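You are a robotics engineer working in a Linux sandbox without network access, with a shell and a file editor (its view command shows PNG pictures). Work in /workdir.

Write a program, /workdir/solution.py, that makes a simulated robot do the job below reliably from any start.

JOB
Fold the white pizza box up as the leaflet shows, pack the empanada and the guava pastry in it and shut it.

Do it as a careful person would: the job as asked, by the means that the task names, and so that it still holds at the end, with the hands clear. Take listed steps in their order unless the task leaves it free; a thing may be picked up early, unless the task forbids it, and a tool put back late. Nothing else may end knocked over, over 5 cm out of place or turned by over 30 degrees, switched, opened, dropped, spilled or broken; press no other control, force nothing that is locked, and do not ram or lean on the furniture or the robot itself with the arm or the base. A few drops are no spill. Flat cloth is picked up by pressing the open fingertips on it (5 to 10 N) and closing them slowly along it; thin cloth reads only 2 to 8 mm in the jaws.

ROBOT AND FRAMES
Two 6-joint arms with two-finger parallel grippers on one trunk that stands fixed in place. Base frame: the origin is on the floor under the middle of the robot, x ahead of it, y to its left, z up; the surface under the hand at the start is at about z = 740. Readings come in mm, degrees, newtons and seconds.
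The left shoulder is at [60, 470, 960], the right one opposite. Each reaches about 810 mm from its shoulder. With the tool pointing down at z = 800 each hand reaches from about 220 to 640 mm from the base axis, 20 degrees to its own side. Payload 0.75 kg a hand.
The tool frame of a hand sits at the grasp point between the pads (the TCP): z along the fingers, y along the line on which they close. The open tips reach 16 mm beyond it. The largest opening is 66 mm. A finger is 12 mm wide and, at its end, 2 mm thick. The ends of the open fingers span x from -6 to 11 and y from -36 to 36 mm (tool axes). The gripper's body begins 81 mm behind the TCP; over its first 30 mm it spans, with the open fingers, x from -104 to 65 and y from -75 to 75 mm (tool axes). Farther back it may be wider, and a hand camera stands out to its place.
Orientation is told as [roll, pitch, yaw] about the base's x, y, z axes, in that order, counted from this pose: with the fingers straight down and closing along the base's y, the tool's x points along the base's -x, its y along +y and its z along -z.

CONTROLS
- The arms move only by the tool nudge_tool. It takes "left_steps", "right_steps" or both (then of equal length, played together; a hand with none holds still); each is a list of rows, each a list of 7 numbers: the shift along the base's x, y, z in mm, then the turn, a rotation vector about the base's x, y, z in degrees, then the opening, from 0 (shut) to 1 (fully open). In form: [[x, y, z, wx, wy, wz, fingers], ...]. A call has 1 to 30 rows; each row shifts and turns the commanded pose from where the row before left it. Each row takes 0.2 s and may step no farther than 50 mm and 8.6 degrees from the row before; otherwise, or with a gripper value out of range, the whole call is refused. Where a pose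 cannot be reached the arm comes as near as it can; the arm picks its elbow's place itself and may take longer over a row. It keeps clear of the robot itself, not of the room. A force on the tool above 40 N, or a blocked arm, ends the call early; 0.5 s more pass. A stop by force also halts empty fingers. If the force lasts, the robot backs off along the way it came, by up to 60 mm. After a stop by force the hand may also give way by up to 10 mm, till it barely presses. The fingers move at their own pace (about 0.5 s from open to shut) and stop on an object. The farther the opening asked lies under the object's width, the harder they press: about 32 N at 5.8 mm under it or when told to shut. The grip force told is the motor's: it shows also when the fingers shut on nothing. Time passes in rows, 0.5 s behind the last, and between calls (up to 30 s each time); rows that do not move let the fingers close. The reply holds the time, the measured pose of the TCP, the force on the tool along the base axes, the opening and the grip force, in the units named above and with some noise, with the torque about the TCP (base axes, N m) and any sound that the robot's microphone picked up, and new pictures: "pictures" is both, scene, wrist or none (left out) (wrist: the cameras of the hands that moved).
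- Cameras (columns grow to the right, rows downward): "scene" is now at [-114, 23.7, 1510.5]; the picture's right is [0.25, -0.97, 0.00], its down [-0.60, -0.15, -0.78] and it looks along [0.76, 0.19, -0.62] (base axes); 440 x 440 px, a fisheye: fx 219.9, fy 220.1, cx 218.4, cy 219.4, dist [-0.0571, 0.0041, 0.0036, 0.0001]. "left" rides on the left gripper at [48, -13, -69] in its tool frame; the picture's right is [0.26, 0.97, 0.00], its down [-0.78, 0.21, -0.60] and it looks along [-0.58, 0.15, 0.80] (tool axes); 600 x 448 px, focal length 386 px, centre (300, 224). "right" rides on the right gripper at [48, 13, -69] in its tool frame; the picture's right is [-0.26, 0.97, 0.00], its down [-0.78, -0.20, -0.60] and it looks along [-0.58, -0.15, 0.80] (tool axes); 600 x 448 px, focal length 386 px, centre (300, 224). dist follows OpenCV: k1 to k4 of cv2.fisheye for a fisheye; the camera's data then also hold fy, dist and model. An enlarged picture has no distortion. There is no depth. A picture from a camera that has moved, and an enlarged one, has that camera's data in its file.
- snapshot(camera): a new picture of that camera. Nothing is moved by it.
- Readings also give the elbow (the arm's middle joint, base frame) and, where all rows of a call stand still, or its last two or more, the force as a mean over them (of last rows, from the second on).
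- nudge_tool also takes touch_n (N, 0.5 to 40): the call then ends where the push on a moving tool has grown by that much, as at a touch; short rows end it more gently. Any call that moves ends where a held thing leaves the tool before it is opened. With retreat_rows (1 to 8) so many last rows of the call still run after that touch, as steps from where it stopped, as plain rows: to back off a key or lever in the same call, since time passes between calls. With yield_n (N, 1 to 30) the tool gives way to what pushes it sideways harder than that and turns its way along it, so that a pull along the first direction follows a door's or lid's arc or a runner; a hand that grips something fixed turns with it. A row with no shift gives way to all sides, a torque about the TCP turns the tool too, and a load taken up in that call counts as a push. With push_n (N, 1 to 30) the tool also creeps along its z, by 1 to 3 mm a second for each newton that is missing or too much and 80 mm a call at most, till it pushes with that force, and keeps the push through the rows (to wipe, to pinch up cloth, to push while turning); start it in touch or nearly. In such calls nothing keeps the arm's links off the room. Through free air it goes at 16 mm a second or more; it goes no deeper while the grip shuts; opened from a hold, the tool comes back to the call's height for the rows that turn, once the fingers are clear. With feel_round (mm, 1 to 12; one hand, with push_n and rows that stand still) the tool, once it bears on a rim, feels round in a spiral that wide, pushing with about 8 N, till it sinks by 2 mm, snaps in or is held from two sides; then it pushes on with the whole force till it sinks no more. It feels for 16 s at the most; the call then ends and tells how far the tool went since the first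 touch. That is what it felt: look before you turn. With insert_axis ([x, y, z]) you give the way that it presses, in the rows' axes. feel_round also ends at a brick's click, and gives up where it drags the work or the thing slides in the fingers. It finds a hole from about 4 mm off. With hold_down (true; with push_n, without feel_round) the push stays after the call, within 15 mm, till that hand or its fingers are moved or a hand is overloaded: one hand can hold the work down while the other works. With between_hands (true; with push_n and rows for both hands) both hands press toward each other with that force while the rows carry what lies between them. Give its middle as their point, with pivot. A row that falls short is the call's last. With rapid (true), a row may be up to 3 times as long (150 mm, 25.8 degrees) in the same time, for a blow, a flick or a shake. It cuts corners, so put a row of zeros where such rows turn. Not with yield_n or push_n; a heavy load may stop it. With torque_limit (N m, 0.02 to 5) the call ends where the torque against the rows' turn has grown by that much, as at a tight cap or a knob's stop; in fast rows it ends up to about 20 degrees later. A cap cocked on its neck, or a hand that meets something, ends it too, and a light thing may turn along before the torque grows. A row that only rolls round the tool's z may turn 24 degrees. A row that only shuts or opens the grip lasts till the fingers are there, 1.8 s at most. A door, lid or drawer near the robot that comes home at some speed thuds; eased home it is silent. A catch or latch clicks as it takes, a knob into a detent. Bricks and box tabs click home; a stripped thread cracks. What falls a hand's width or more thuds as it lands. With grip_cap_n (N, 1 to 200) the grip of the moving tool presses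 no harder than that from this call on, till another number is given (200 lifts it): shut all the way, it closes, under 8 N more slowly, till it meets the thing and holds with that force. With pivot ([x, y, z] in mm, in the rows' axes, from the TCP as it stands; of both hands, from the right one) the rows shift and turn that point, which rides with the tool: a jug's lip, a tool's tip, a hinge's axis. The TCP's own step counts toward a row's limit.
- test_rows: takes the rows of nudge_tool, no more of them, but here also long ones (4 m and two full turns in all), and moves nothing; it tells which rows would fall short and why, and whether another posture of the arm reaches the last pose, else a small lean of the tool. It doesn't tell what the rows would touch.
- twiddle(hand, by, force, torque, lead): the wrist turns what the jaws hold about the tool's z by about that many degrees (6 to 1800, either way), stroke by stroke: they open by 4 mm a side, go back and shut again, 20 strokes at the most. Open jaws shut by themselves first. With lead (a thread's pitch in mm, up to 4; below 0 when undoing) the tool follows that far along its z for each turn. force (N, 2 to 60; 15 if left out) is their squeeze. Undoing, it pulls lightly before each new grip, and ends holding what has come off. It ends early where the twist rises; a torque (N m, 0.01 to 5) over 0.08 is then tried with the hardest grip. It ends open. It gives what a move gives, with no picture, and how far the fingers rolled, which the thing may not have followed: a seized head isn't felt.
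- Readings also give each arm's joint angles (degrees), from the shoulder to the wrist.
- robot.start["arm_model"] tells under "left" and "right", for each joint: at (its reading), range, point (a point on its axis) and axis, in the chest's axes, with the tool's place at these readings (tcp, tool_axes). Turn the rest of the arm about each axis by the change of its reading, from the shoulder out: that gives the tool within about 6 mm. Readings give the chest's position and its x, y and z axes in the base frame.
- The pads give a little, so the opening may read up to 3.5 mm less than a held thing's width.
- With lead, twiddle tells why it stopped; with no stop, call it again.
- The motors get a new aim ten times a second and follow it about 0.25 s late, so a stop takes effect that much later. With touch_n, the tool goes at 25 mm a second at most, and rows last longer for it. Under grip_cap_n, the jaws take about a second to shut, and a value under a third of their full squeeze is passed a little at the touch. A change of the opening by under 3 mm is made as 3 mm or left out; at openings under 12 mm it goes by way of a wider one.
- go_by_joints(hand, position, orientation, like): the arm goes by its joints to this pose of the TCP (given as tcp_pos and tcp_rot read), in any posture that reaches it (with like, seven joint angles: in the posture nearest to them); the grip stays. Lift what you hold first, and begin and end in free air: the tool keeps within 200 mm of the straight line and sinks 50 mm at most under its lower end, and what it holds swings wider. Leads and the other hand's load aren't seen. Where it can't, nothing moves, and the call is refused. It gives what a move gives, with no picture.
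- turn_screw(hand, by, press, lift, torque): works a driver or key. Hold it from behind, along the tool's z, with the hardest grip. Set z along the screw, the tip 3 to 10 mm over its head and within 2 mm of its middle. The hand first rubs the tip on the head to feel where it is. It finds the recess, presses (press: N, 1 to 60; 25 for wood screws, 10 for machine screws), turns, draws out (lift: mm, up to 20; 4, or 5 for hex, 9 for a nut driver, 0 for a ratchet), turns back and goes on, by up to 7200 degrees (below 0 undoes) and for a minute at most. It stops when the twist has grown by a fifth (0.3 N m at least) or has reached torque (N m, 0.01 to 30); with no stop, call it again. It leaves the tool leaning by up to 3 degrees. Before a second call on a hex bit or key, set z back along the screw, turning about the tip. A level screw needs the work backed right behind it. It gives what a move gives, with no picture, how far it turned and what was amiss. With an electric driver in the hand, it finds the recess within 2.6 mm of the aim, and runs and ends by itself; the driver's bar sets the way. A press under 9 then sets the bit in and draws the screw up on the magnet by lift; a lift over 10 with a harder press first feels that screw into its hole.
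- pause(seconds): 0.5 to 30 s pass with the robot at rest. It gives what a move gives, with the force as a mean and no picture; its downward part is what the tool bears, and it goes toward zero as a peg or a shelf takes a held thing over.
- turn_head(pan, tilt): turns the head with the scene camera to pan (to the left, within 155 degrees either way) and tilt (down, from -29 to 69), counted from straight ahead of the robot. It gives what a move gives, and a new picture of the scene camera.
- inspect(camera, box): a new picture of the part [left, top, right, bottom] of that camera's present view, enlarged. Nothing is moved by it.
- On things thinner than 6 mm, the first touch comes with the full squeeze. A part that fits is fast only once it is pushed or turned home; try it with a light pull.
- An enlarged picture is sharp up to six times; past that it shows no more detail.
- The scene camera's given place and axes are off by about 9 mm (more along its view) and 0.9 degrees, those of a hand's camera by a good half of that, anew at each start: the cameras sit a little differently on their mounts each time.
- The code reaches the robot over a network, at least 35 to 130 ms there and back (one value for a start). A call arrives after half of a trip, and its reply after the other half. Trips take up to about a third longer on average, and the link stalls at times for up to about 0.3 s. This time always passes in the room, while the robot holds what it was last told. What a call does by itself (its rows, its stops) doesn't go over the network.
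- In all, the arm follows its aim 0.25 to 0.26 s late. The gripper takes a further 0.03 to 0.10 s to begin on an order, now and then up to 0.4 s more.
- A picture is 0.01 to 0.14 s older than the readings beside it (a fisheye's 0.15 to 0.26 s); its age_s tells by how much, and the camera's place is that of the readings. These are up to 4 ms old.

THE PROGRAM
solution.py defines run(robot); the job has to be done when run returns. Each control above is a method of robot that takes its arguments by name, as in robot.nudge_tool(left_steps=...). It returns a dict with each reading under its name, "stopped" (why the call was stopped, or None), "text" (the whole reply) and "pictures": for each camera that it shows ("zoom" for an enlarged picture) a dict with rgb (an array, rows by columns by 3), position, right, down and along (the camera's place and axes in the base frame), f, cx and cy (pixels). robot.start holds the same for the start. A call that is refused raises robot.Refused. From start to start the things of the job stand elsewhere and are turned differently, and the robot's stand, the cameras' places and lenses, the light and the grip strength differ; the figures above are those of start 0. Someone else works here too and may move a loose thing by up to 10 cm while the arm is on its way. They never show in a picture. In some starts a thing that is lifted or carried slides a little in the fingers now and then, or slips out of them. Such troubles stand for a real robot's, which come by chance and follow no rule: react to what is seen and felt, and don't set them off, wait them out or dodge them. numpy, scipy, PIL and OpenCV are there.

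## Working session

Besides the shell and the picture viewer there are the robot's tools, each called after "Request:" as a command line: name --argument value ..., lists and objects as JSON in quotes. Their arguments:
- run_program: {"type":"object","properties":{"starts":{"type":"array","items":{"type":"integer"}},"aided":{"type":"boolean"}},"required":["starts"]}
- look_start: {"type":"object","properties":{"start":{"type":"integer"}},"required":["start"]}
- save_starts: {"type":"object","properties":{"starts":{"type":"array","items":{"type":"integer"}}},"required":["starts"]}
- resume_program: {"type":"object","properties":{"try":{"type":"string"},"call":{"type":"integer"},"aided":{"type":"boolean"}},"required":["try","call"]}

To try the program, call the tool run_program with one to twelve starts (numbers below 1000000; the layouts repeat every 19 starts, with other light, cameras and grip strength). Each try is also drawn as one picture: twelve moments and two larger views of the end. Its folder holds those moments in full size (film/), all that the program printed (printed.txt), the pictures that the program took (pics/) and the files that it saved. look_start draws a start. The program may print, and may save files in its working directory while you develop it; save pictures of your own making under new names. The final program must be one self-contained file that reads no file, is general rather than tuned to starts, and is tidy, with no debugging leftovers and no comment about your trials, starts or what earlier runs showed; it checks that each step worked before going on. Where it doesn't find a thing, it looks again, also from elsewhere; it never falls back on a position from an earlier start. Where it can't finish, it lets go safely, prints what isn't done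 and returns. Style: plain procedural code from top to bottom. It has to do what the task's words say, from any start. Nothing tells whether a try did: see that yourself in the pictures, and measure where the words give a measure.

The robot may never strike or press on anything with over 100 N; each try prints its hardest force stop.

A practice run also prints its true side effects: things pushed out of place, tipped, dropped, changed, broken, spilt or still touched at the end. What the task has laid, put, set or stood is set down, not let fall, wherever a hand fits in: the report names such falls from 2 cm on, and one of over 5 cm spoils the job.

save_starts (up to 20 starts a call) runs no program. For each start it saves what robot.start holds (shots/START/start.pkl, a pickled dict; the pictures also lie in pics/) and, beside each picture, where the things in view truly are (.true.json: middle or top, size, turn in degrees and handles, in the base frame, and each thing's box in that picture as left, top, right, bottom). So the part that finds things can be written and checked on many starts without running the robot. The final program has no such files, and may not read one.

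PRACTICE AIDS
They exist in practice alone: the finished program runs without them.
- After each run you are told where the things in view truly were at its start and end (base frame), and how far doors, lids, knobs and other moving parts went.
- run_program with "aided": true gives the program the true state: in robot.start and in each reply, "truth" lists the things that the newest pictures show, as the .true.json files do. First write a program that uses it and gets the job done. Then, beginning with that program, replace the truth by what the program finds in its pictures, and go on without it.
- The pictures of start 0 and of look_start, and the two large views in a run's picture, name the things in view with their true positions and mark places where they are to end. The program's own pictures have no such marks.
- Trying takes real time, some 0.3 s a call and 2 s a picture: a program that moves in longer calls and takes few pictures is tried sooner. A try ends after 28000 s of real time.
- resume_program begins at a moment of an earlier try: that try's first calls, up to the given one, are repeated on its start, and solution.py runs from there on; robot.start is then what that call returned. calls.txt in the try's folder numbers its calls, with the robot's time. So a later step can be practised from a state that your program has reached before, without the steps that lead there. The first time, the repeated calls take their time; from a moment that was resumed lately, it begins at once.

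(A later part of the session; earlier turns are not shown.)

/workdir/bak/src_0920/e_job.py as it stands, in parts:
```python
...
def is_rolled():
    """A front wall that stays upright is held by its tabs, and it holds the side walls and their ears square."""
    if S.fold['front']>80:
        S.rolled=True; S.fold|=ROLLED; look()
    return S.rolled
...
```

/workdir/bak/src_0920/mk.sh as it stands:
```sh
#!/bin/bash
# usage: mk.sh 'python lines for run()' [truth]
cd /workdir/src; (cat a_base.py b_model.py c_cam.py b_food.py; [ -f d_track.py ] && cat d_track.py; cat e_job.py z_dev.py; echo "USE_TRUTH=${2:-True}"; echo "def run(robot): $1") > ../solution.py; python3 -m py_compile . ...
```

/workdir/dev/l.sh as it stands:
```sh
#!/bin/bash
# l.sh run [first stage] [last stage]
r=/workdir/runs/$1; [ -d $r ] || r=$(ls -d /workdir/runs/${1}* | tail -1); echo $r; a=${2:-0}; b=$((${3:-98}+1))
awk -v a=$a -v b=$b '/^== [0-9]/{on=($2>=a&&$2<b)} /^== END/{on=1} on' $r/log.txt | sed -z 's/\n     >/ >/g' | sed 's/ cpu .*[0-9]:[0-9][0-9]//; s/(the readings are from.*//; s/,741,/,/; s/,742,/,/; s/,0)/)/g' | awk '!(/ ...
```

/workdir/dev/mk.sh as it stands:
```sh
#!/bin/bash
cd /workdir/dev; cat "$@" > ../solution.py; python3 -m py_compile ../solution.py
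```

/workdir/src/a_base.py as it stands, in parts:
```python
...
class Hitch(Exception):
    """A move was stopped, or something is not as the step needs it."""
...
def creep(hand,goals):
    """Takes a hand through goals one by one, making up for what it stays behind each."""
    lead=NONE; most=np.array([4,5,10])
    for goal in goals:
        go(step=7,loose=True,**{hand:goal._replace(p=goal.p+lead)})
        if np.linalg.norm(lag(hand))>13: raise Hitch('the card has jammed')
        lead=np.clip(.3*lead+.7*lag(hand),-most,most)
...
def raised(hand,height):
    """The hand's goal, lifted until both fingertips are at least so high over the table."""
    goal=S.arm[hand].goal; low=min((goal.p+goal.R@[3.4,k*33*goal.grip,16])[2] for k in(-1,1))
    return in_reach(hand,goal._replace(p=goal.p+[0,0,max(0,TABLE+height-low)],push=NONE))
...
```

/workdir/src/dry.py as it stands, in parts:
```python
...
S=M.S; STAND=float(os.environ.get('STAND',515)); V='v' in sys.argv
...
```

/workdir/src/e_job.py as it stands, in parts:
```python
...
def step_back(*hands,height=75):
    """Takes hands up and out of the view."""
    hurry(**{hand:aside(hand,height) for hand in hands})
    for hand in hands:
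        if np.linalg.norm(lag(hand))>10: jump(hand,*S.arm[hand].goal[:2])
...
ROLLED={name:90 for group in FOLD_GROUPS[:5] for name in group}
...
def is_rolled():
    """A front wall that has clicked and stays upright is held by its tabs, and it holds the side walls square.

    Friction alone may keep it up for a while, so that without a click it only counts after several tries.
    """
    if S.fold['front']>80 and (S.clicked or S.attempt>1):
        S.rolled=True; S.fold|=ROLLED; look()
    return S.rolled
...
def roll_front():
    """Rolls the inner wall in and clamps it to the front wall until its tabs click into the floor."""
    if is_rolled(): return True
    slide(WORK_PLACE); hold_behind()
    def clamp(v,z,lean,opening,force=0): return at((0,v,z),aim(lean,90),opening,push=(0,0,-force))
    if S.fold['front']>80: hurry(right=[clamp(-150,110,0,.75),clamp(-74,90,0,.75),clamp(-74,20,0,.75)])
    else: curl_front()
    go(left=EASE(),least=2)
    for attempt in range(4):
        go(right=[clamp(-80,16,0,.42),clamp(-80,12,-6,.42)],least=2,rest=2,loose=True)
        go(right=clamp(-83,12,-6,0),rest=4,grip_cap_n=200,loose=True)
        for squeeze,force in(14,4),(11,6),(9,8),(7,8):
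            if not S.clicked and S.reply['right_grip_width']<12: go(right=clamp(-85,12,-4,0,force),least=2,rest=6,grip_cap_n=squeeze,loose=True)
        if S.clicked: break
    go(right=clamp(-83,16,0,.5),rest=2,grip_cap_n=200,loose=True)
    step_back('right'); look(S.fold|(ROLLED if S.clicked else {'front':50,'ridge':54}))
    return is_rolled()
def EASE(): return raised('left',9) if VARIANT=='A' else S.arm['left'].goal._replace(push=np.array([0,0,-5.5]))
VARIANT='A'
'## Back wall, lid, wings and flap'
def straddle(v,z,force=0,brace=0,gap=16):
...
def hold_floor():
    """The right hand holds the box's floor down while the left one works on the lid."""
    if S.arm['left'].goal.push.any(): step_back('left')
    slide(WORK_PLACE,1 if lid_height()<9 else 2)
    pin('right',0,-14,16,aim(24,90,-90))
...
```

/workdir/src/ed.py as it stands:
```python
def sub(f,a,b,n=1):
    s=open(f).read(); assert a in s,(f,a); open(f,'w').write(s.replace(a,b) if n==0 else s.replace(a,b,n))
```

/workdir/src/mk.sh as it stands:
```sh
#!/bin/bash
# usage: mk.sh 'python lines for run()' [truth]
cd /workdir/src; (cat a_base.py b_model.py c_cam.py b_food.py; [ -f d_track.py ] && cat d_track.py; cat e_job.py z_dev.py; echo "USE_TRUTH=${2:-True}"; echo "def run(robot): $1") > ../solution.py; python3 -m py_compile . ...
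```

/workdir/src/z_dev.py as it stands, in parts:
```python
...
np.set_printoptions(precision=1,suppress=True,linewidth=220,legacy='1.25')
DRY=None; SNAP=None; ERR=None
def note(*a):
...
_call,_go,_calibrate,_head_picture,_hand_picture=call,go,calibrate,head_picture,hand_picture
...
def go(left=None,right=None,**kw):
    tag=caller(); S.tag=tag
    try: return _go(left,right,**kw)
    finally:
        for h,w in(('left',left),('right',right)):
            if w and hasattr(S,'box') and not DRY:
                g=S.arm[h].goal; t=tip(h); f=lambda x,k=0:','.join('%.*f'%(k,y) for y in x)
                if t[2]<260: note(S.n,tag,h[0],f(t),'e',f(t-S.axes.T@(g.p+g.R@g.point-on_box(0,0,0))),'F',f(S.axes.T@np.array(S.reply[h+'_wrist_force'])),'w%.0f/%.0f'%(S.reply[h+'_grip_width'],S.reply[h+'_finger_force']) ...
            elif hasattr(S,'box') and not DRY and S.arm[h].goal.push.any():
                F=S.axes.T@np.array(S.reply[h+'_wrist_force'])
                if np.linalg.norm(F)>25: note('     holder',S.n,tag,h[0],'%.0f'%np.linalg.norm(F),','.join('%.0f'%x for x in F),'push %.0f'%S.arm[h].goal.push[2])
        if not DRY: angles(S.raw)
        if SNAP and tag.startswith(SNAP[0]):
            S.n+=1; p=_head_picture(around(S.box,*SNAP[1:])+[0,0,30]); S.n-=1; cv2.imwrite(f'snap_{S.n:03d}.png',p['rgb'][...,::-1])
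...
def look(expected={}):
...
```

Request:
resume_program --try "107_start133" --call 128 --aided true

```text
start 133: the program ran to its end; ended at 346 s after 36 calls; force stops 0; side effects: none; picture: runs/111_start133/film.png
truly, at the start (base frame, mm): white pizza box middle [483.0, 73.0, 741.0], turned -9.0 degrees; empanada middle [377.0, -240.0, 755.0], turned -78.0 degrees; white pizza box inside top [484.0, 75.0, 743.0], turned -9.0 degrees; guava pastry middle [477.0, -230.0, 755.0], turned -88.0 degrees; white pizza box left side middle [379.0, 90.0, 741.0], turned to 0.0 degrees (shut 90.0, open 0.0); white pizza box left front ear middle [361.0, -21.0, 741.0], turned to -0.0 degrees (shut 90.0, open 0.0); white pizza box left back ear middle [397.0, 199.0, 741.0], turned to 0.0 degrees (shut 90.0, open 0.0); small baking sheet middle [427.0, -235.0, 744.0], turned -84.0 degrees; white pizza box front wall middle [466.0, -36.0, 741.0], turned to -0.0 degrees (shut 90.0, open 0.0); white pizza box back wall middle [501.0, 183.0, 741.0], turned to -0.0 degrees (shut 90.0, open 0.0); white pizza box wall top middle [461.0, -63.0, 741.0], turned to -0.0 degrees (shut 90.0, open 0.0); white pizza box inner wall middle [457.0, -90.0, 741.0], turned to 0.0 degrees (shut 90.0, open 0.0); white pizza box left lid wing middle [425.0, 305.0, 741.0], turned to 0.0 degrees (shut 90.0, open 0.0); white pizza box right side middle [588.0, 56.0, 741.0], turned to 0.0 degrees (shut 90.0, open 0.0); white pizza box lid middle [518.0, 287.0, 741.0], turned to 0.0 degrees (shut 90.0, open 0.0); white pizza box right front ear middle [569.0, -55.0, 741.0], turned to -0.0 degrees (shut 90.0, open 0.0)
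truly, at the end (base frame, mm): white pizza box middle [337.0, 79.0, 741.0], turned -5.0 degrees; empanada middle [377.0, -240.0, 755.0], turned -78.0 degrees; white pizza box inside top [338.0, 81.0, 743.0], turned -5.0 degrees; guava pastry middle [477.0, -230.0, 755.0], turned -88.0 degrees; white pizza box back wall middle [347.0, 190.0, 742.0], turned to 0.0 degrees (shut 90.0, open 0.0); white pizza box right back ear middle [406.0, 173.0, 766.0], turned to 54.3 degrees (shut 90.0, open 0.0); white pizza box left back ear middle [286.0, 183.0, 766.0], turned to 54.3 degrees (shut 90.0, open 0.0); white pizza box right side middle [419.0, 72.0, 766.0], turned to 88.8 degrees (shut 90.0, open 0.0); white pizza box left side middle [256.0, 86.0, 766.0], turned to 88.8 degrees (shut 90.0, open 0.0); white pizza box inner wall middle [330.0, 0.0, 767.0], turned to 99.8 degrees (shut 90.0, open 0.0); white pizza box wall top middle [330.0, -4.0, 790.0], turned to 79.2 degrees (shut 90.0, open 0.0); white pizza box front wall middle [330.0, -7.0, 766.0], turned to 89.5 degrees (shut 90.0, open 0.0); white pizza box left front ear middle [278.0, 1.0, 766.0], turned to 89.6 degrees (shut 90.0, open 0.0); white pizza box lid middle [356.0, 295.0, 742.0], turned to -0.0 degrees (shut 90.0, open 0.0); white pizza box right lid wing middle [452.0, 290.0, 742.0], turned to 0.3 degrees (shut 90.0, open 0.0); white pizza box left lid wing middle [261.0, 306.0, 742.0], turned to 0.2 degrees (shut 90.0, open 0.0)
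truly, parts that move: white pizza box left side turns from 90 (shut) to 0 (open) degrees: 0 at the start, 0 to 146.3 on the way, 88.8 at the end; white pizza box left front ear turns from 90 (shut) to 0 (open) degrees: -0 at the start, -27.9 to 144.8 on the way, 89.6 at the end; white pizza box left back ear turns from 90 (shut) to 0 (open) degrees: 0 at the start, -27.9 to 106.6 on the way, 54.3 at the end; white pizza box front wall turns from 90 (shut) to 0 (open) degrees: -0 at the start, -0.1 to 90.5 on the way, 89.5 at the end; white pizza box back wall turns from 90 (shut) to 0 (open) degrees: -0 at the start, -0.5 to 0.2 on the way, 0 at the end; white pizza box wall top turns from 90 (shut) to 0 (open) degrees: -0 at the start, -0 to 98.1 on the way, 79.2 at the end; white pizza box inner wall turns from 90 (shut) to 0 (open) degrees: 0 at the start, 0 to 107.3 on the way, 99.8 at the end; white pizza box left lid wing turns from 90 (shut) to 0 (open) degrees: 0 at the start, 0 to 0.2 on the way, 0.2 at the end
```

```bash
cd /workdir; W=170 dev/l.sh 111 9 9 | tail -32; cd src; sed -i "s/^VARIANT='A'/VARIANT='B'/" e_job.py; ./mk.sh "dev_run(robot,None,9,4)" False
```

```text
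140 creep:4 r -1,-102,70 e -1,-2,-0 F -6,-8,2 w50/0 > FW=58 WT=54
141 creep:4 r -1,-84,70 e -1,-2,-2 F -5,-10,2 w50/0 > LS=85 RS=82 FW=69 WT=59
142 creep:4 r -1,-67,64 e -2,-1,-3 F 1,-1,5 w40/1 > LFE=88 RFE=89 FW=82 WT=64 IW=3
143 creep:4 r -1,-61,62 e -2,-1,-1 F -0,-1,-4 w37/0 > LFE=92 RFE=93 FW=86 IW=5
144 creep:4 r -1,-60,55 e -3,-2,-2 F -4,-7,6 w38/1 > RS=85 WT=74 IW=7
145 creep:4 r -1,-59,46 e -3,-3,-5 F -4,-8,6 w38/1 > LS=89 RS=89 WT=88 IW=9
146 creep:4 r -0,-59,40 e -3,-3,-8 F -5,-9,6 w35/1 > RS=91 LFE=90 RFE=91 WT=97 IW=10
147 creep:4 r -0,-59,36 e -3,-4,-8 F -6,-13,10 w33/2 > IW=18
149 creep:4 l -3,42,2 e -2,-0,-0 F -14,9,25 w0/19
149 creep:4 r 0,-61,30 e -3,-4,-8 F -4,-7,-1 w30/3 > FW=88 IW=33
     holder 149 creep:4 l 30 -14,9,25 push -11
149 creep:4 r 0,-61,30 e -3,-4,-8 F -4,-7,-1 w30/3
151 creep:4 l -1,42,2 e -1,-0,-0 F -12,9,23 w0/19
151 creep:4 r 3,-65,25 e -0,-5,-6 F -9,-17,9 w23/5 > FW=90 IW=50 box=(338,76,-4)
     holder 151 creep:4 l 28 -12,9,23 push -11
151 creep:4 r 3,-65,25 e -0,-5,-6 F -9,-17,9 w23/5
     holder 152 creep:4 l 27 -12,9,23 push -11
152 creep:4 r 3,-71,21 e 1,-4,-6 F -6,-18,7 w19/11 > IW=59
153 roll_front:7 l -1,43,4 e -1,1,-5 F 2,-1,-7 w0/18
154 roll_front:9 r 0,-78,13 e 0,2,1 F -6,-14,6 w28/1 > IW=56
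155 roll_front:10 r 0,-79,14 e 0,4,2 F 7,15,-2 w17/17 > RS=89 WT=77 IW=91 box=(338,79,-5)
156 roll_front:9 r -1,-80,11 e -1,0,-1 F -7,-17,4 w28/1 > FW=88 WT=84 IW=72 box=(337,74,-5)
157 roll_front:10 r -1,-81,12 e -1,2,-0 F 1,2,-3 w9/24 > FW=90 WT=73 IW=107 box=(338,81,-5)
158 roll_front:12 r -1,-82,11 e -1,3,-1 F 6,15,-0 w9/14
159 roll_front:12 r -1,-82,11 e -1,3,-1 F 2,5,13 w9/12 > WT=76 IW=105 box=(337,79,-5)
160 roll_front:12 r -1,-82,9 e -1,3,-3 F 4,10,13 w9/10 > WT=80 IW=101
161 roll_front:14 r -1,-84,13 e -1,-1,-3 F 8,15,-4 w33/0
162 roll_front:15 r 27,-450,154 e -1,1,0 F 8,3,-2 w33/0
   seen [333.2  83.9  -4.3] FW=89 LS=88 LBE=57 LFE=86 RS=91 RBE=55 RFE=86
   look roll_front:15 err [ 1.2 -0.1  0.2] WT=0(90)
   look is_rolled:6 err [0.4 0.3 0.1]
== END call 164 t 345.20 09:25:54
```

Request:
resume_program --try "107_start133" --call 128 --aided true

```text
start 133: the program ran to its end; ended at 351 s after 38 calls; force stops 0; side effects: takeout is still touched; picture: runs/112_start133/film.png
truly, at the start (base frame, mm): white pizza box middle [483.0, 73.0, 741.0], turned -9.0 degrees; empanada middle [377.0, -240.0, 755.0], turned -78.0 degrees; white pizza box inside top [484.0, 75.0, 743.0], turned -9.0 degrees; guava pastry middle [477.0, -230.0, 755.0], turned -88.0 degrees; white pizza box left side middle [379.0, 90.0, 741.0], turned to 0.0 degrees (shut 90.0, open 0.0); white pizza box left front ear middle [361.0, -21.0, 741.0], turned to -0.0 degrees (shut 90.0, open 0.0); white pizza box left back ear middle [397.0, 199.0, 741.0], turned to 0.0 degrees (shut 90.0, open 0.0); small baking sheet middle [427.0, -235.0, 744.0], turned -84.0 degrees; white pizza box front wall middle [466.0, -36.0, 741.0], turned to -0.0 degrees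 (shut 90.0, open 0.0); white pizza box back wall middle [501.0, 183.0, 741.0], turned to -0.0 degrees (shut 90.0, open 0.0); white pizza box wall top middle [461.0, -63.0, 741.0], turned to -0.0 degrees (shut 90.0, open 0.0); white pizza box inner wall middle [457.0, -90.0, 741.0], turned to 0.0 degrees (shut 90.0, open 0.0); white pizza box left lid wing middle [425.0, 305.0, 741.0], turned to 0.0 degrees (shut 90.0, open 0.0); white pizza box right side middle [588.0, 56.0, 741.0], turned to 0.0 degrees (shut 90.0, open 0.0); white pizza box lid middle [518.0, 287.0, 741.0], turned to 0.0 degrees (shut 90.0, open 0.0); white pizza box right front ear middle [569.0, -55.0, 741.0], turned to -0.0 degrees (shut 90.0, open 0.0)
truly, at the end (base frame, mm): white pizza box middle [340.0, 77.0, 741.0], turned -4.0 degrees; empanada middle [377.0, -240.0, 755.0], turned -78.0 degrees; white pizza box inside top [340.0, 79.0, 743.0], turned -4.0 degrees; guava pastry middle [477.0, -230.0, 755.0], turned -88.0 degrees; white pizza box back wall middle [347.0, 187.0, 742.0], turned to 0.2 degrees (shut 90.0, open 0.0); white pizza box right back ear middle [406.0, 172.0, 766.0], turned to 54.5 degrees (shut 90.0, open 0.0); white pizza box left back ear middle [286.0, 180.0, 766.0], turned to 54.5 degrees (shut 90.0, open 0.0); white pizza box right side middle [421.0, 71.0, 766.0], turned to 88.9 degrees (shut 90.0, open 0.0); white pizza box left side middle [258.0, 82.0, 766.0], turned to 88.9 degrees (shut 90.0, open 0.0); white pizza box inner wall middle [334.0, -3.0, 767.0], turned to 98.6 degrees (shut 90.0, open 0.0); white pizza box front wall middle [334.0, -10.0, 766.0], turned to 89.5 degrees (shut 90.0, open 0.0); white pizza box wall top middle [334.0, -6.0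, 790.0], turned to 80.5 degrees (shut 90.0, open 0.0); white pizza box right front ear middle [387.0, -10.0, 766.0], turned to 89.6 degrees (shut 90.0, open 0.0); white pizza box left front ear middle [281.0, -3.0, 766.0], turned to 89.6 degrees (shut 90.0, open 0.0); white pizza box lid middle [354.0, 293.0, 742.0], turned to -0.2 degrees (shut 90.0, open 0.0); white pizza box right lid wing middle [450.0, 289.0, 742.0], turned to 0.3 degrees (shut 90.0, open 0.0)
truly, parts that move: white pizza box left side turns from 90 (shut) to 0 (open) degrees: 0 at the start, 0 to 90.1 on the way, 88.9 at the end; white pizza box left front ear turns from 90 (shut) to 0 (open) degrees: -0 at the start, -0 to 94 on the way, 89.6 at the end; white pizza box left back ear turns from 90 (shut) to 0 (open) degrees: 0 at the start, 0 to 54.7 on the way, 54.5 at the end; white pizza box front wall turns from 90 (shut) to 0 (open) degrees: -0 at the start, -0 to 90.5 on the way, 89.5 at the end; white pizza box back wall turns from 90 (shut) to 0 (open) degrees: -0 at the start, -0 to 0.2 on the way, 0.2 at the end; white pizza box wall top turns from 90 (shut) to 0 (open) degrees: -0 at the start, -0 to 98 on the way, 80.5 at the end; white pizza box inner wall turns from 90 (shut) to 0 (open) degrees: 0 at the start, 0 to 110.8 on the way, 98.6 at the end; white pizza box left lid wing turns from 90 (shut) to 0 (open) degrees: 0 at the start, 0 to 0.2 on the way, 0.2 at the end
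```

```bash
cd /workdir; W=170 dev/l.sh 112 9 9 | tail -22
```

```text
150 creep:4 r 2,-62,29 e -1,-3,-8 F -3,-8,6 w30/2 > WT=98 IW=36
     holder 150 creep:4 l 28 -11,10,23 push -11
150 creep:4 r 2,-62,29 e -1,-3,-8 F -3,-8,6 w30/2
152 creep:4 l -1,42,2 e -0,-1,-1 F -1,2,22 w0/19
152 creep:4 r 1,-64,26 e -0,-3,-6 F -5,-13,4 w24/4 > IW=45
152 creep:4 r 1,-64,26 e -0,-3,-6 F -5,-13,4 w24/4
153 creep:4 r 1,-71,22 e 0,-2,-4 F -5,-13,8 w19/10 > IW=58
154 roll_front:7 l -1,42,3 e -0,-1,-0 F 1,2,17 w0/19
155 roll_front:9 r -1,-79,12 e -1,1,0 F -7,-13,3 w28/1
156 roll_front:10 r -1,-81,13 e -1,2,1 F 3,9,1 w18/24 > RS=89 WT=78 IW=88
157 roll_front:9 r -1,-80,9 e -1,0,-3 F -7,-14,3 w28/1 > FW=88 WT=86 IW=73
158 roll_front:10 r 0,-85,10 e 0,-2,-2 F 5,12,-1 w9/24 > FW=90 WT=69 IW=111 box=(340,77,-4)
159 roll_front:12 r -0,-85,10 e -0,0,-2 F 6,14,0 w9/14
160 roll_front:12 r -0,-85,10 e -0,-0,-2 F 3,6,10 w9/12 > WT=72 IW=108
161 roll_front:12 r -0,-85,9 e -0,-0,-3 F 2,7,12 w9/10 > WT=79 IW=101
162 roll_front:12 r -0,-85,7 e -0,-0,-5 F -2,-2,10 w10/7
163 roll_front:14 r -1,-85,12 e -1,-2,-4 F 8,16,-4 w34/0 > IW=99
164 roll_front:15 r 27,-451,154 e -2,0,0 F 8,3,-2 w34/0
   seen [335.4  81.6  -3.2] FW=91 WT=94 LS=88 LBE=58 LFE=86 LW=4 RS=91 RBE=55 RFE=96
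   look roll_front:15 err [1.2 0.2 0.1] RFE=96(90)
   look is_rolled:6 err [ 0.5  0.4 -0.1]
== END call 166 t 350.10 09:29:01
```

```bash
cd /workdir/src; cat > /tmp/x.py <<'E'
from ed import sub
sub('e_job.py','''def EASE(): return raised('left',9) if VARIANT=='A' else S.arm['left'].goal._replace(push=np.array([0,0,-5.5]))
VARIANT='B'
''','')
sub('e_job.py',"go(left=EASE(),least=2)","go(left=raised('left',14),least=2)")
sub('e_job.py','''    """Rolls the inner wall in and clamps it to the front wall until its tabs click into the floor."""''','''    """Rolls the inner wall in and, with the box free to follow the jaws, clamps it until its tabs click home."""''')
sub('e_job.py',"step_back('right'); look(S.fold|(ROLLED if","step_back('left','right'); look(S.fold|(ROLLED if")
sub('e_job.py','''    if S.arm['left'].goal.push.any(): step_back('left')
''','')
sub('z_dev.py','''    try: return _go(left,right,**kw)
''','''    try:
        r=_go(left,right,**kw)
        if FAKE and tag==FAKE[0][0] and FAKE[0][1](r): FAKE.pop(0); raise Hitch('fake')
        return r
''')
sub('z_dev.py','DRY=None;','FAKE=[]; DRY=None;')
sub('dry.py',"S.n+=1\n","S.n+=1; S.clicked=True\n")
E
PYTHONPATH=.:$PYTHONPATH python3 /tmp/x.py; ./mk.sh "FAKE.extend([('roll_front:9',lambda r:1),('roll_front:10',lambda r:r['right_grip_width']<12)]); dev_run(robot,None,10,4)" False
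```

```text
(no output)
```

Request:
resume_program --try "107_start133" --call 128 --aided true

```text
start 133: the program ran to its end; ended at 445 s after 105 calls; force stops 0; side effects: none; picture: runs/113_start133/film.png
truly, at the start (base frame, mm): white pizza box middle [483.0, 73.0, 741.0], turned -9.0 degrees; empanada middle [377.0, -240.0, 755.0], turned -78.0 degrees; white pizza box inside top [484.0, 75.0, 743.0], turned -9.0 degrees; guava pastry middle [477.0, -230.0, 755.0], turned -88.0 degrees; white pizza box left side middle [379.0, 90.0, 741.0], turned to 0.0 degrees (shut 90.0, open 0.0); white pizza box left front ear middle [361.0, -21.0, 741.0], turned to -0.0 degrees (shut 90.0, open 0.0); white pizza box left back ear middle [397.0, 199.0, 741.0], turned to 0.0 degrees (shut 90.0, open 0.0); small baking sheet middle [427.0, -235.0, 744.0], turned -84.0 degrees; white pizza box front wall middle [466.0, -36.0, 741.0], turned to -0.0 degrees (shut 90.0, open 0.0); white pizza box back wall middle [501.0, 183.0, 741.0], turned to -0.0 degrees (shut 90.0, open 0.0); white pizza box wall top middle [461.0, -63.0, 741.0], turned to -0.0 degrees (shut 90.0, open 0.0); white pizza box inner wall middle [457.0, -90.0, 741.0], turned to 0.0 degrees (shut 90.0, open 0.0); white pizza box left lid wing middle [425.0, 305.0, 741.0], turned to 0.0 degrees (shut 90.0, open 0.0); white pizza box right side middle [588.0, 56.0, 741.0], turned to 0.0 degrees (shut 90.0, open 0.0); white pizza box lid middle [518.0, 287.0, 741.0], turned to 0.0 degrees (shut 90.0, open 0.0); white pizza box right front ear middle [569.0, -55.0, 741.0], turned to -0.0 degrees (shut 90.0, open 0.0)
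truly, at the end (base frame, mm): white pizza box middle [332.0, 73.0, 741.0], turned -5.0 degrees; empanada middle [377.0, -240.0, 755.0], turned -78.0 degrees; white pizza box inside top [332.0, 74.0, 743.0], turned -5.0 degrees; guava pastry middle [477.0, -230.0, 755.0], turned -88.0 degrees; small baking sheet middle [427.0, -235.0, 744.0], turned -84.0 degrees; white pizza box lid flap middle [358.0, 389.0, 742.0], turned to 0.0 degrees (shut 90.0, open 0.0); white pizza box lid middle [349.0, 288.0, 742.0], turned to -0.1 degrees (shut 90.0, open 0.0); white pizza box left lid wing middle [254.0, 299.0, 742.0], turned to 0.2 degrees (shut 90.0, open 0.0); white pizza box right lid wing middle [445.0, 283.0, 742.0], turned to 0.3 degrees (shut 90.0, open 0.0); white pizza box left back ear middle [279.0, 176.0, 767.0], turned to 54.4 degrees (shut 90.0, open 0.0); white pizza box right back ear middle [402.0, 166.0, 768.0], turned to 54.4 degrees (shut 90.0, open 0.0); white pizza box back wall middle [341.0, 183.0, 742.0], turned to 0.1 degrees (shut 90.0, open 0.0); white pizza box wall top middle [322.0, -43.0, 782.0], turned to 56.6 degrees (shut 90.0, open 0.0); white pizza box inner wall middle [324.0, -24.0, 801.0], turned to 30.5 degrees (shut 90.0, open 0.0); white pizza box front wall middle [323.0, -29.0, 760.0], turned to 51.2 degrees (shut 90.0, open 0.0); white pizza box right front ear middle [380.0, -17.0, 769.0], turned to 85.3 degrees (shut 90.0, open 0.0)
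truly, parts that move: white pizza box left side turns from 90 (shut) to 0 (open) degrees: 0 at the start, 0 to 90.3 on the way, 86.6 at the end; white pizza box left front ear turns from 90 (shut) to 0 (open) degrees: -0 at the start, -0 to 93.6 on the way, 85.4 at the end; white pizza box left back ear turns from 90 (shut) to 0 (open) degrees: 0 at the start, 0 to 54.7 on the way, 54.4 at the end; white pizza box front wall turns from 90 (shut) to 0 (open) degrees: -0 at the start, -0 to 89.6 on the way, 51.2 at the end; white pizza box back wall turns from 90 (shut) to 0 (open) degrees: -0 at the start, -0 to 0.3 on the way, 0.1 at the end; white pizza box wall top turns from 90 (shut) to 0 (open) degrees: -0 at the start, -0 to 98.1 on the way, 56.6 at the end; white pizza box inner wall turns from 90 (shut) to 0 (open) degrees: 0 at the start, 0 to 59.9 on the way, 30.5 at the end; white pizza box left lid wing turns from 90 (shut) to 0 (open) degrees: 0 at the start, 0 to 0.2 on the way, 0.2 at the end
```

```bash
cd /workdir; W=150 dev/l.sh 113 9 9 | awk '/HITCH/{on=1} on' | grep -v holder
```

```text
HITCH roll the front wall in roll_front:9 fake
154 let_go:7 r -1,-82,11 e -0,-1,-2 F -1,-1,1 w66/0 > LS=87 RS=84 LFE=86 RFE=85 FW=56 WT=57 IW=30 box=(340,79,-4)
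155 let_go:8 r -2,-78,67 e -1,-3,-5 F -0,-1,-6 w66/0 > FW=51
RETRY roll the front wall in
   seen [335.7  86.3  -3.7] FW=49 WT=46 LS=87 LBE=60 LFE=97 RS=86 RBE=56 RFE=86
   look dev_run:10 err [1.3 1.5 0.1] LBE=60(54)
163 pin:4 l -3,43,2 e -3,1,-1 F -4,2,20 w0/18
   look look_again:2 err [1.  1.5 0.1] LBE=60(54) LFE=96(85)
165 curl_front:12 r -0,-117,17 e -0,1,-2 F -4,-7,5 w66/0 > FW=58 WT=66 IW=33
166 creep:4 r -1,-107,30 e -1,3,4 F 1,-1,-7 w66/0 > WT=57 IW=31
167 creep:4 r -0,-104,31 e -1,2,4 F -3,-5,-2 w66/0 > FW=62
168 creep:4 r 0,-98,33 e -0,2,3 F -5,-9,4 w66/0 > LFE=87 FW=72
169 creep:4 r 1,-93,34 e 1,1,2 F -4,-10,4 w66/1 > RFE=88 FW=81
170 creep:4 r 1,-91,35 e 1,1,2 F -5,-10,5 w56/1 > LFE=89 FW=84
171 creep:4 r -0,-90,35 e 1,1,2 F -5,-11,4 w46/1 > RFE=91 FW=86 WT=55
172 creep:4 r -2,-61,48 e -1,-1,-6 F 2,2,5 w38/1 > RS=85 RFE=89 FW=84 WT=67 IW=37
173 creep:4 r -2,-60,45 e -3,-2,-8 F -5,-8,5 w35/1 > WT=69 IW=40
174 creep:4 r -3,-59,40 e -5,-2,-11 F -5,-8,5 w36/1 > RS=87 WT=73 IW=43
175 creep:4 r -2,-59,34 e -6,-3,-13 F -6,-11,5 w32/1 > LFE=91 RFE=91 FW=88 WT=80 IW=47
HITCH roll the front wall in creep:4 the card has jammed
176 let_go:7 r -3,-59,34 e -0,0,-0 F 1,0,2 w66/0 > LFE=89 RFE=89 FW=82 WT=74 IW=38
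177 let_go:8 r 0,-77,91 e 2,-0,1 F 5,10,-4 w66/0 > RS=84 LFE=85 RFE=85 FW=51 WT=57 IW=30
RETRY roll the front wall in
   seen [336.4  85.7  -3.7] FW=49 WT=47 LS=87 LBE=61 LFE=97 LW=-6 RS=86 RBE=56 RFE=93
   look dev_run:10 err [1.2 1.2 0.2] LBE=61(54) LW=-6(0)
185 pin:4 l -2,44,2 e -2,2,-0 F -2,3,21 w0/19
186 pin:5 l -2,44,3 e -2,2,-0 F -4,3,18 w0/18
   look look_again:2 err [1.  1.4 0.1] LBE=60(54) LFE=97(85) RFE=93(85)
188 curl_front:12 r -1,-119,20 e -1,-1,1 F -5,-7,4 w66/0 > FW=56 WT=64
189 creep:4 r -2,-107,26 e -2,2,-0 F -1,-5,-3 w66/0 > FW=54 WT=57
190 creep:4 r -0,-103,32 e -2,2,2 F -0,-1,-6 w66/1 > FW=64
191 creep:4 r 0,-99,35 e -1,2,2 F -4,-9,6 w66/0 > LFE=87 FW=72
192 creep:4 r 1,-92,34 e -1,1,1 F -5,-10,4 w66/1 > RFE=88 FW=83
193 creep:4 r 1,-90,35 e -0,2,1 F -6,-11,5 w56/1 > LFE=89 RFE=90 FW=86
194 creep:4 r 0,-90,35 e -0,2,1 F -6,-10,3 w46/1 > WT=55
195 creep:4 r -1,-62,49 e -2,-0,-5 F 2,2,6 w38/1 > FW=84 WT=65 IW=37
196 creep:4 r -2,-60,45 e -3,-2,-9 F -5,-8,5 w35/1 > RS=86 WT=69 IW=40
197 creep:4 r -2,-59,40 e -5,-2,-11 F -6,-8,6 w36/0 > FW=85 WT=73 IW=43
198 creep:4 r -2,-60,35 e -6,-3,-12 F -6,-11,6 w31/1 > RS=88 FW=88 WT=79 IW=46
HITCH roll the front wall in creep:4 the card has jammed
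199 let_go:7 r -2,-60,34 e -0,0,-1 F 0,-2,1 w66/0 > FW=81 WT=74 IW=38
200 let_go:8 r -1,-75,91 e 0,2,-0 F 7,10,-4 w66/0 > RS=84 LFE=85 RFE=85 FW=51 WT=57 IW=30
RETRY roll the front wall in
   seen [336.5  86.1  -3.8] FW=49 WT=47 LS=87 LBE=60 LFE=97 LW=-5 RS=86 RBE=56 RFE=94
   look dev_run:10 err [1.3 1.3 0. ] LBE=60(54) LW=-5(0)
208 slide:9 l 0,43,3 e 0,1,-0 F -4,1,13 w0/19
209 drag:9 l 4,47,2 e 4,4,-0 F 4,8,15 w0/18 > box=(340,77,-4)
210 drag:12 l -4,36,3 e 3,2,0 F 7,1,9 w0/19 > FW=50 box=(331,67,-5)
211 drag:13 l -4,39,3 e -5,-4,0 F -4,-3,12 w0/19 > box=(331,70,-5)
212 slide:11 l -6,265,197 e 2,0,1 F -0,-0,-7 w0/18 > box=(331,73,-5)
   look slide:11 err [ 1.5  1.5 -0.1] LBE=60(54) LW=-5(0)
214 pin:4 l -2,45,2 e -2,3,-1 F -7,6,20 w0/19
   look look_again:2 err [ 1.3  1.9 -0.1] LBE=59(54) LFE=95(85) RFE=91(85)
216 curl_front:12 r 1,-119,20 e 1,-1,1 F -4,-7,4 w66/0 > FW=55 WT=64 IW=32
217 creep:4 r -0,-109,25 e -0,1,-1 F 2,-2,-6 w66/0 > FW=51 WT=57 IW=31
218 creep:4 r 0,-104,32 e 0,2,2 F -0,-2,-7 w66/0 > FW=64
219 creep:4 r 0,-99,35 e 0,1,3 F -5,-9,5 w66/0 > LFE=87 FW=73
220 creep:4 r 0,-92,35 e 1,1,2 F -5,-11,4 w66/0 > RFE=88 FW=84
221 creep:4 r 0,-91,36 e 1,1,2 F -4,-9,5 w56/0 > LFE=89 RFE=90 FW=86
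222 creep:4 r -0,-90,35 e 0,1,2 F -5,-10,3 w46/1 > WT=54
223 creep:4 r -1,-61,47 e -1,-1,-6 F 2,3,4 w38/0 > RS=86 WT=67 IW=37
224 creep:4 r -2,-60,44 e -3,-2,-10 F -6,-9,6 w38/0 > WT=69 IW=40
225 creep:4 r -2,-59,39 e -4,-3,-13 F -5,-9,4 w33/0 > RS=88 LFE=92 RFE=92 FW=89 WT=75 IW=43
HITCH roll the front wall in creep:4 the card has jammed
226 let_go:7 r -2,-59,38 e -0,0,-2 F -1,-3,2 w66/0 > RS=84 LFE=85 RFE=85 FW=54 WT=57 IW=31
227 let_go:8 r -1,-82,95 e 1,-0,1 F 6,9,-5 w66/0 > FW=51
FAILED roll the front wall in
```

```bash
cd /workdir/src; sed -i "s/if np.linalg.norm(lag(hand))>13: raise Hitch('the card has jammed')/if np.linalg.norm(lag(hand))>19: raise Hitch('the card has jammed')/" a_base.py; grep -c ">19" a_base.py; ./mk.sh "FAKE.extend([('roll_front:9',lambda r:1),('roll_front:10',lambda r:r['right_grip_width']<12)]); dev_run(robot,None,9,4)" False
```

```text
1
```

Request:
resume_program --try "107_start133" --call 128 --aided true

```text
start 133: the program ran to its end; ended at 389 s after 67 calls; force stops 0; side effects: none; picture: runs/114_start133/film.png
truly, at the start (base frame, mm): white pizza box middle [483.0, 73.0, 741.0], turned -9.0 degrees; empanada middle [377.0, -240.0, 755.0], turned -78.0 degrees; white pizza box inside top [484.0, 75.0, 743.0], turned -9.0 degrees; guava pastry middle [477.0, -230.0, 755.0], turned -88.0 degrees; white pizza box left side middle [379.0, 90.0, 741.0], turned to 0.0 degrees (shut 90.0, open 0.0); white pizza box left front ear middle [361.0, -21.0, 741.0], turned to -0.0 degrees (shut 90.0, open 0.0); white pizza box left back ear middle [397.0, 199.0, 741.0], turned to 0.0 degrees (shut 90.0, open 0.0); small baking sheet middle [427.0, -235.0, 744.0], turned -84.0 degrees; white pizza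 box front wall middle [466.0, -36.0, 741.0], turned to -0.0 degrees (shut 90.0, open 0.0); white pizza box back wall middle [501.0, 183.0, 741.0], turned to -0.0 degrees (shut 90.0, open 0.0); white pizza box wall top middle [461.0, -63.0, 741.0], turned to -0.0 degrees (shut 90.0, open 0.0); white pizza box inner wall middle [457.0, -90.0, 741.0], turned to 0.0 degrees (shut 90.0, open 0.0); white pizza box left lid wing middle [425.0, 305.0, 741.0], turned to 0.0 degrees (shut 90.0, open 0.0); white pizza box right side middle [588.0, 56.0, 741.0], turned to 0.0 degrees (shut 90.0, open 0.0); white pizza box lid middle [518.0, 287.0, 741.0], turned to 0.0 degrees (shut 90.0, open 0.0); white pizza box right front ear middle [569.0, -55.0, 741.0], turned to -0.0 degrees (shut 90.0, open 0.0)
truly, at the end (base frame, mm): white pizza box middle [340.0, 81.0, 741.0], turned -5.0 degrees; empanada middle [377.0, -240.0, 755.0], turned -78.0 degrees; white pizza box inside top [340.0, 83.0, 743.0], turned -5.0 degrees; guava pastry middle [477.0, -230.0, 755.0], turned -88.0 degrees; small baking sheet middle [427.0, -235.0, 744.0], turned -84.0 degrees; white pizza box lid middle [358.0, 297.0, 741.0], turned to -0.0 degrees (shut 90.0, open 0.0); white pizza box lid flap middle [367.0, 397.0, 742.0], turned to 0.0 degrees (shut 90.0, open 0.0); white pizza box left lid wing middle [263.0, 308.0, 742.0], turned to 0.2 degrees (shut 90.0, open 0.0); white pizza box right lid wing middle [454.0, 292.0, 742.0], turned to 0.3 degrees (shut 90.0, open 0.0); white pizza box left back ear middle [289.0, 185.0, 766.0], turned to 54.2 degrees (shut 90.0, open 0.0); white pizza box right back ear middle [409.0, 175.0, 766.0], turned to 54.3 degrees (shut 90.0, open 0.0); white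 pizza box back wall middle [350.0, 192.0, 741.0], turned to -0.0 degrees (shut 90.0, open 0.0); white pizza box left side middle [259.0, 88.0, 766.0], turned to 88.5 degrees (shut 90.0, open 0.0); white pizza box right side middle [422.0, 74.0, 766.0], turned to 88.5 degrees (shut 90.0, open 0.0); white pizza box wall top middle [333.0, -2.0, 791.0], turned to 70.1 degrees (shut 90.0, open 0.0); white pizza box front wall middle [333.0, -5.0, 766.0], turned to 89.7 degrees (shut 90.0, open 0.0)
truly, parts that move: white pizza box left side turns from 90 (shut) to 0 (open) degrees: 0 at the start, 0 to 90.1 on the way, 88.5 at the end; white pizza box left front ear turns from 90 (shut) to 0 (open) degrees: -0 at the start, -0 to 93.1 on the way, 89.6 at the end; white pizza box left back ear turns from 90 (shut) to 0 (open) degrees: 0 at the start, 0 to 54.7 on the way, 54.2 at the end; white pizza box front wall turns from 90 (shut) to 0 (open) degrees: -0 at the start, -0 to 90.6 on the way, 89.7 at the end; white pizza box back wall turns from 90 (shut) to 0 (open) degrees: -0 at the start, -0 to 0.3 on the way, -0 at the end; white pizza box wall top turns from 90 (shut) to 0 (open) degrees: -0 at the start, -0 to 98 on the way, 70.1 at the end; white pizza box inner wall turns from 90 (shut) to 0 (open) degrees: 0 at the start, 0 to 107.9 on the way, 107.9 at the end; white pizza box left lid wing turns from 90 (shut) to 0 (open) degrees: 0 at the start, 0 to 0.2 on the way, 0.2 at the end
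```

```bash
cd /workdir; W=150 dev/l.sh 114 9 9 | awk '/HITCH/{on=1} on' | grep -v "holder\|look\|pin:" | sed -n '1,4p;12,70p'
```

```text
HITCH roll the front wall in roll_front:9 fake
155 let_go:7 r 0,-83,9 e -0,-2,-3 F 3,7,1 w66/0 > LS=87 RS=84 LFE=85 RFE=85 FW=54 WT=57 IW=30 box=(337,77,-5)
156 let_go:8 r -2,-79,67 e -2,-2,-5 F -0,-1,-6 w66/0 > FW=52 box=(338,79,-5)
RETRY roll the front wall in
173 creep:4 r 0,-90,35 e 0,1,1 F -5,-11,3 w46/1
174 creep:4 r -1,-62,49 e -1,-1,-6 F 2,1,5 w38/1 > WT=65 IW=36
175 creep:4 r -2,-60,45 e -3,-2,-9 F -5,-10,6 w36/1 > RS=86 WT=69 IW=39
176 creep:4 r -2,-60,41 e -4,-3,-10 F -5,-10,6 w32/1 > LFE=92 RFE=92 FW=89 WT=74 IW=41
177 creep:4 r -1,-59,35 e -5,-4,-12 F -6,-12,5 w32/1 > RS=88 WT=81 IW=44
178 creep:4 r -1,-61,30 e -5,-4,-11 F -7,-14,6 w28/2 > LS=89 FW=91 WT=88 IW=46
179 creep:4 r -1,-66,25 e -5,-5,-8 F -9,-18,8 w23/5 > WT=92 IW=55
180 creep:4 r -0,-72,21 e -4,-5,-7 F -9,-19,5 w19/8 > RS=90 WT=95 IW=63
181 roll_front:7 l -1,45,14 e 0,2,-0 F 7,-4,-6 w0/19 > LFE=90 RFE=90 WT=96 box=(340,80,-4)
182 roll_front:9 r 0,-80,13 e 0,0,1 F -7,-15,6 w28/2 > FW=89 IW=57 box=(340,77,-5)
183 roll_front:10 r 0,-80,15 e 0,3,3 F 5,10,-1 w14/17 > RS=88 FW=90 WT=70 IW=102 box=(341,81,-5)
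184 roll_front:9 r -0,-81,11 e -0,-1,-1 F -7,-16,4 w28/2 > FW=88 WT=76 IW=80 box=(340,76,-5)
185 roll_front:10 r -1,-82,12 e -1,1,0 F 8,17,-1 w9/24 > FW=90 WT=73 IW=108 box=(340,82,-5)
HITCH roll the front wall in roll_front:10 fake
186 let_go:7 r -1,-83,11 e -0,-1,-1 F 5,11,-2 w66/0 > WT=70
RETRY roll the front wall in
   seen [336.6  86.8  -4.2] FW=90 WT=94 LS=88 LBE=60 LFE=96 RS=91 RBE=53 RFE=86
== END call 195 t 387.60 09:37:48
```

```bash
cd /workdir/src; grep -c click ../runs/114*/log.txt; cat > /tmp/x.py <<'E'
from ed import sub
sub('e_job.py','''    """A front wall that has clicked and stays upright is held by its tabs, and it holds the side walls square.

    Friction alone may keep it up for a while, so that without a click it only counts after several tries.
    """
    if S.fold['front']>80 and (S.clicked or S.attempt>1):''','''    """A front wall that stays upright is held by its tabs, and it holds the side walls and their ears square."""
    if S.fold['front']>80:''')
sub('e_job.py','''    """Rolls the inner wall in and, with the box free to follow the jaws, clamps it until its tabs click home."""
    if is_rolled(): return True''','''    """Rolls the inner wall in and, with the box free to follow the jaws, clamps it until its tabs click home.

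    Friction alone may keep the wall up for a while, so that without a click it is only trusted after several tries.
    """
    if S.clicked and is_rolled(): return True''')
sub('e_job.py','''else {'front':50,'ridge':54}))
    return is_rolled()''','''else {'front':50,'ridge':54}))
    return (S.clicked or S.attempt>1) and is_rolled()''')
E
PYTHONPATH=.:$PYTHONPATH python3 /tmp/x.py; ./mk.sh "FAKE.extend([('roll_front:13',lambda r:r['right_grip_width']<12)]); dev_run(robot,None,9,4)" False; grep -n "def roll_front" -A20 ../solution.py | cut -c1-110
```

```text
0
850:def roll_front():
851-    """Rolls the inner wall in and, with the box free to follow the jaws, clamps it until its tabs click h
852-
853-    Friction alone may keep the wall up for a while, so that without a click it is only trusted after seve
854-    """
855-    if S.clicked and is_rolled(): return True
856-    slide(WORK_PLACE); hold_behind()
857-    def clamp(v,z,lean,opening,force=0): return at((0,v,z),aim(lean,90),opening,push=(0,0,-force))
858-    if S.fold['front']>80: hurry(right=[clamp(-150,110,0,.75),clamp(-74,90,0,.75),clamp(-74,20,0,.75)])
859-    else: curl_front()
860-    go(left=raised('left',14),least=2)
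861-    for attempt in range(4):
862-        go(right=[clamp(-80,16,0,.42),clamp(-80,12,-6,.42)],least=2,rest=2,loose=True)
863-        go(right=clamp(-83,12,-6,0),rest=4,grip_cap_n=200,loose=True)
864-        for squeeze,force in(14,4),(11,6),(9,8),(7,8):
865-            if not S.clicked and S.reply['right_grip_width']<12: go(right=clamp(-85,12,-4,0,force),least=2
866-        if S.clicked: break
867-    go(right=clamp(-83,16,0,.5),rest=2,grip_cap_n=200,loose=True)
868-    step_back('left','right'); look(S.fold|(ROLLED if S.clicked else {'front':50,'ridge':54}))
869-    return (S.clicked or S.attempt>1) and is_rolled()
870-'## Back wall, lid, wings and flap'
```

Request:
resume_program --try "107_start133" --call 128 --aided true

```text
start 133: the program ran to its end; ended at 371 s after 50 calls; force stops 0; side effects: none; picture: runs/115_start133/film.png
truly, at the start (base frame, mm): white pizza box middle [483.0, 73.0, 741.0], turned -9.0 degrees; empanada middle [377.0, -240.0, 755.0], turned -78.0 degrees; white pizza box inside top [484.0, 75.0, 743.0], turned -9.0 degrees; guava pastry middle [477.0, -230.0, 755.0], turned -88.0 degrees; white pizza box left side middle [379.0, 90.0, 741.0], turned to 0.0 degrees (shut 90.0, open 0.0); white pizza box left front ear middle [361.0, -21.0, 741.0], turned to -0.0 degrees (shut 90.0, open 0.0); white pizza box left back ear middle [397.0, 199.0, 741.0], turned to 0.0 degrees (shut 90.0, open 0.0); small baking sheet middle [427.0, -235.0, 744.0], turned -84.0 degrees; white pizza box front wall middle [466.0, -36.0, 741.0], turned to -0.0 degrees (shut 90.0, open 0.0); white pizza box back wall middle [501.0, 183.0, 741.0], turned to -0.0 degrees (shut 90.0, open 0.0); white pizza box wall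 top middle [461.0, -63.0, 741.0], turned to -0.0 degrees (shut 90.0, open 0.0); white pizza box inner wall middle [457.0, -90.0, 741.0], turned to 0.0 degrees (shut 90.0, open 0.0); white pizza box left lid wing middle [425.0, 305.0, 741.0], turned to 0.0 degrees (shut 90.0, open 0.0); white pizza box right side middle [588.0, 56.0, 741.0], turned to 0.0 degrees (shut 90.0, open 0.0); white pizza box lid middle [518.0, 287.0, 741.0], turned to 0.0 degrees (shut 90.0, open 0.0); white pizza box right front ear middle [569.0, -55.0, 741.0], turned to -0.0 degrees (shut 90.0, open 0.0)
truly, at the end (base frame, mm): white pizza box middle [336.0, 78.0, 741.0], turned -5.0 degrees; empanada middle [377.0, -240.0, 755.0], turned -78.0 degrees; white pizza box inside top [336.0, 79.0, 743.0], turned -5.0 degrees; guava pastry middle [477.0, -230.0, 755.0], turned -88.0 degrees; white pizza box lid flap middle [363.0, 394.0, 741.0], turned to 0.0 degrees (shut 90.0, open 0.0); white pizza box lid middle [354.0, 293.0, 742.0], turned to -0.0 degrees (shut 90.0, open 0.0); white pizza box left lid wing middle [259.0, 304.0, 742.0], turned to 0.2 degrees (shut 90.0, open 0.0); small baking sheet middle [427.0, -235.0, 744.0], turned -84.0 degrees; white pizza box right lid wing middle [450.0, 288.0, 742.0], turned to 0.3 degrees (shut 90.0, open 0.0); white pizza box left back ear middle [284.0, 181.0, 766.0], turned to 54.2 degrees (shut 90.0, open 0.0); white pizza box right back ear middle [404.0, 171.0, 766.0], turned to 54.3 degrees (shut 90.0, open 0.0); white pizza box back wall middle [345.0, 188.0, 742.0], turned to 0.0 degrees (shut 90.0, open 0.0); white pizza box left side middle [254.0, 85.0, 766.0], turned to 88.8 degrees (shut 90.0, open 0.0); white pizza box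 right side middle [418.0, 71.0, 766.0], turned to 88.8 degrees (shut 90.0, open 0.0); white pizza box wall top middle [329.0, -6.0, 790.0], turned to 79.2 degrees (shut 90.0, open 0.0); sauce lid middle [480.0, 652.0, 754.0], turned -90.0 degrees
truly, parts that move: white pizza box left side turns from 90 (shut) to 0 (open) degrees: 0 at the start, 0 to 90.2 on the way, 88.8 at the end; white pizza box left front ear turns from 90 (shut) to 0 (open) degrees: -0 at the start, -0 to 92.9 on the way, 89.6 at the end; white pizza box left back ear turns from 90 (shut) to 0 (open) degrees: 0 at the start, 0 to 54.7 on the way, 54.2 at the end; white pizza box front wall turns from 90 (shut) to 0 (open) degrees: -0 at the start, -0 to 90.4 on the way, 89.5 at the end; white pizza box back wall turns from 90 (shut) to 0 (open) degrees: -0 at the start, -0 to 0.5 on the way, 0 at the end; white pizza box wall top turns from 90 (shut) to 0 (open) degrees: -0 at the start, -0 to 98.1 on the way, 79.2 at the end; white pizza box inner wall turns from 90 (shut) to 0 (open) degrees: 0 at the start, 0 to 108.2 on the way, 99.8 at the end; white pizza box left lid wing turns from 90 (shut) to 0 (open) degrees: 0 at the start, 0 to 0.2 on the way, 0.2 at the end
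```

```bash
cd /workdir; W=150 dev/l.sh 115 9 9 | grep -v "holder\|look\|pin:\|creep" | tail -32; grep -c click runs/115*/log.txt
```

```text
/workdir/runs/115_start133
== 9 roll the front wall in call 128 t 293.10
129 slide:9 l -1,43,2 e -1,1,-1 F -2,1,12 w0/19 > box=(353,145,-4)
130 drag:9 l 2,44,3 e 3,1,1 F -5,11,15 w0/19 > FW=36 box=(339,79,-5)
131 drag:12 l -0,38,3 e 5,2,1 F -2,10,14 w0/19 > box=(337,74,-5)
132 drag:13 l -1,40,3 e -0,-3,1 F 4,-7,2 w0/18 > box=(336,76,-5)
133 slide:11 l -7,264,198 e -0,-2,2 F -0,-1,-6 w0/18
137 curl_front:9 r 2,-145,60 e 2,-1,0 F -5,-6,4 w50/0
152 roll_front:10 l -3,43,10 e -2,1,-4 F 2,-3,-6 w0/19
153 roll_front:12 r 0,-80,11 e 0,-0,-1 F -7,-14,5 w27/2 > IW=58 box=(337,74,-5)
154 roll_front:13 r -1,-84,11 e -1,-1,-1 F -1,-3,-0 w18/17 > RS=89 WT=77 IW=91
155 roll_front:12 r -1,-83,9 e -1,-3,-3 F -8,-15,3 w28/1 > WT=83 IW=74 box=(337,71,-5)
156 roll_front:13 r -1,-83,10 e -1,0,-2 F 5,11,-4 w9/24 > LS=88 WT=73 IW=107 box=(338,79,-5)
HITCH roll the front wall in roll_front:13 fake
157 let_go:7 r -1,-83,7 e -0,-1,-3 F 7,13,-2 w66/0 > WT=70
RETRY roll the front wall in
   seen [333.5  83.5  -4.2] FW=89 LS=88 LBE=59 LFE=87 RS=91 RBE=53 RFE=86
168 roll_front:8 r 0,-76,17 e 0,-2,-3 F -0,-1,3 w50/0
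169 roll_front:10 l -1,44,12 e -1,2,-2 F 4,-4,-7 w0/19
170 roll_front:12 r -1,-81,10 e -1,-1,-2 F -8,-16,2 w28/0
171 roll_front:13 r -0,-83,11 e -0,0,-1 F 7,17,0 w9/24 > WT=73 box=(337,81,-5)
172 roll_front:15 r -1,-85,9 e -1,-0,-3 F 8,15,0 w9/14 > box=(336,78,-5)
173 roll_front:15 r -1,-85,8 e -1,-0,-4 F 5,12,12 w9/12 > WT=79 IW=101
174 roll_front:15 r -1,-86,8 e -1,-1,-4 F 2,3,12 w9/9
175 roll_front:17 r -0,-84,15 e -0,-1,-1 F 8,15,-5 w33/0
176 roll_front:18 l -14,260,198 e -1,-1,2 F -1,-1,-6 w0/19
176 roll_front:18 r 28,-452,156 e 2,0,2 F 8,3,-2 w33/0
   seen [331.7  82.1  -4.2] FW=90 WT=94 LS=89 LBE=59 LFE=86 RS=91 RBE=52 RFE=86
== END call 178 t 370.40 09:41:05
1
```

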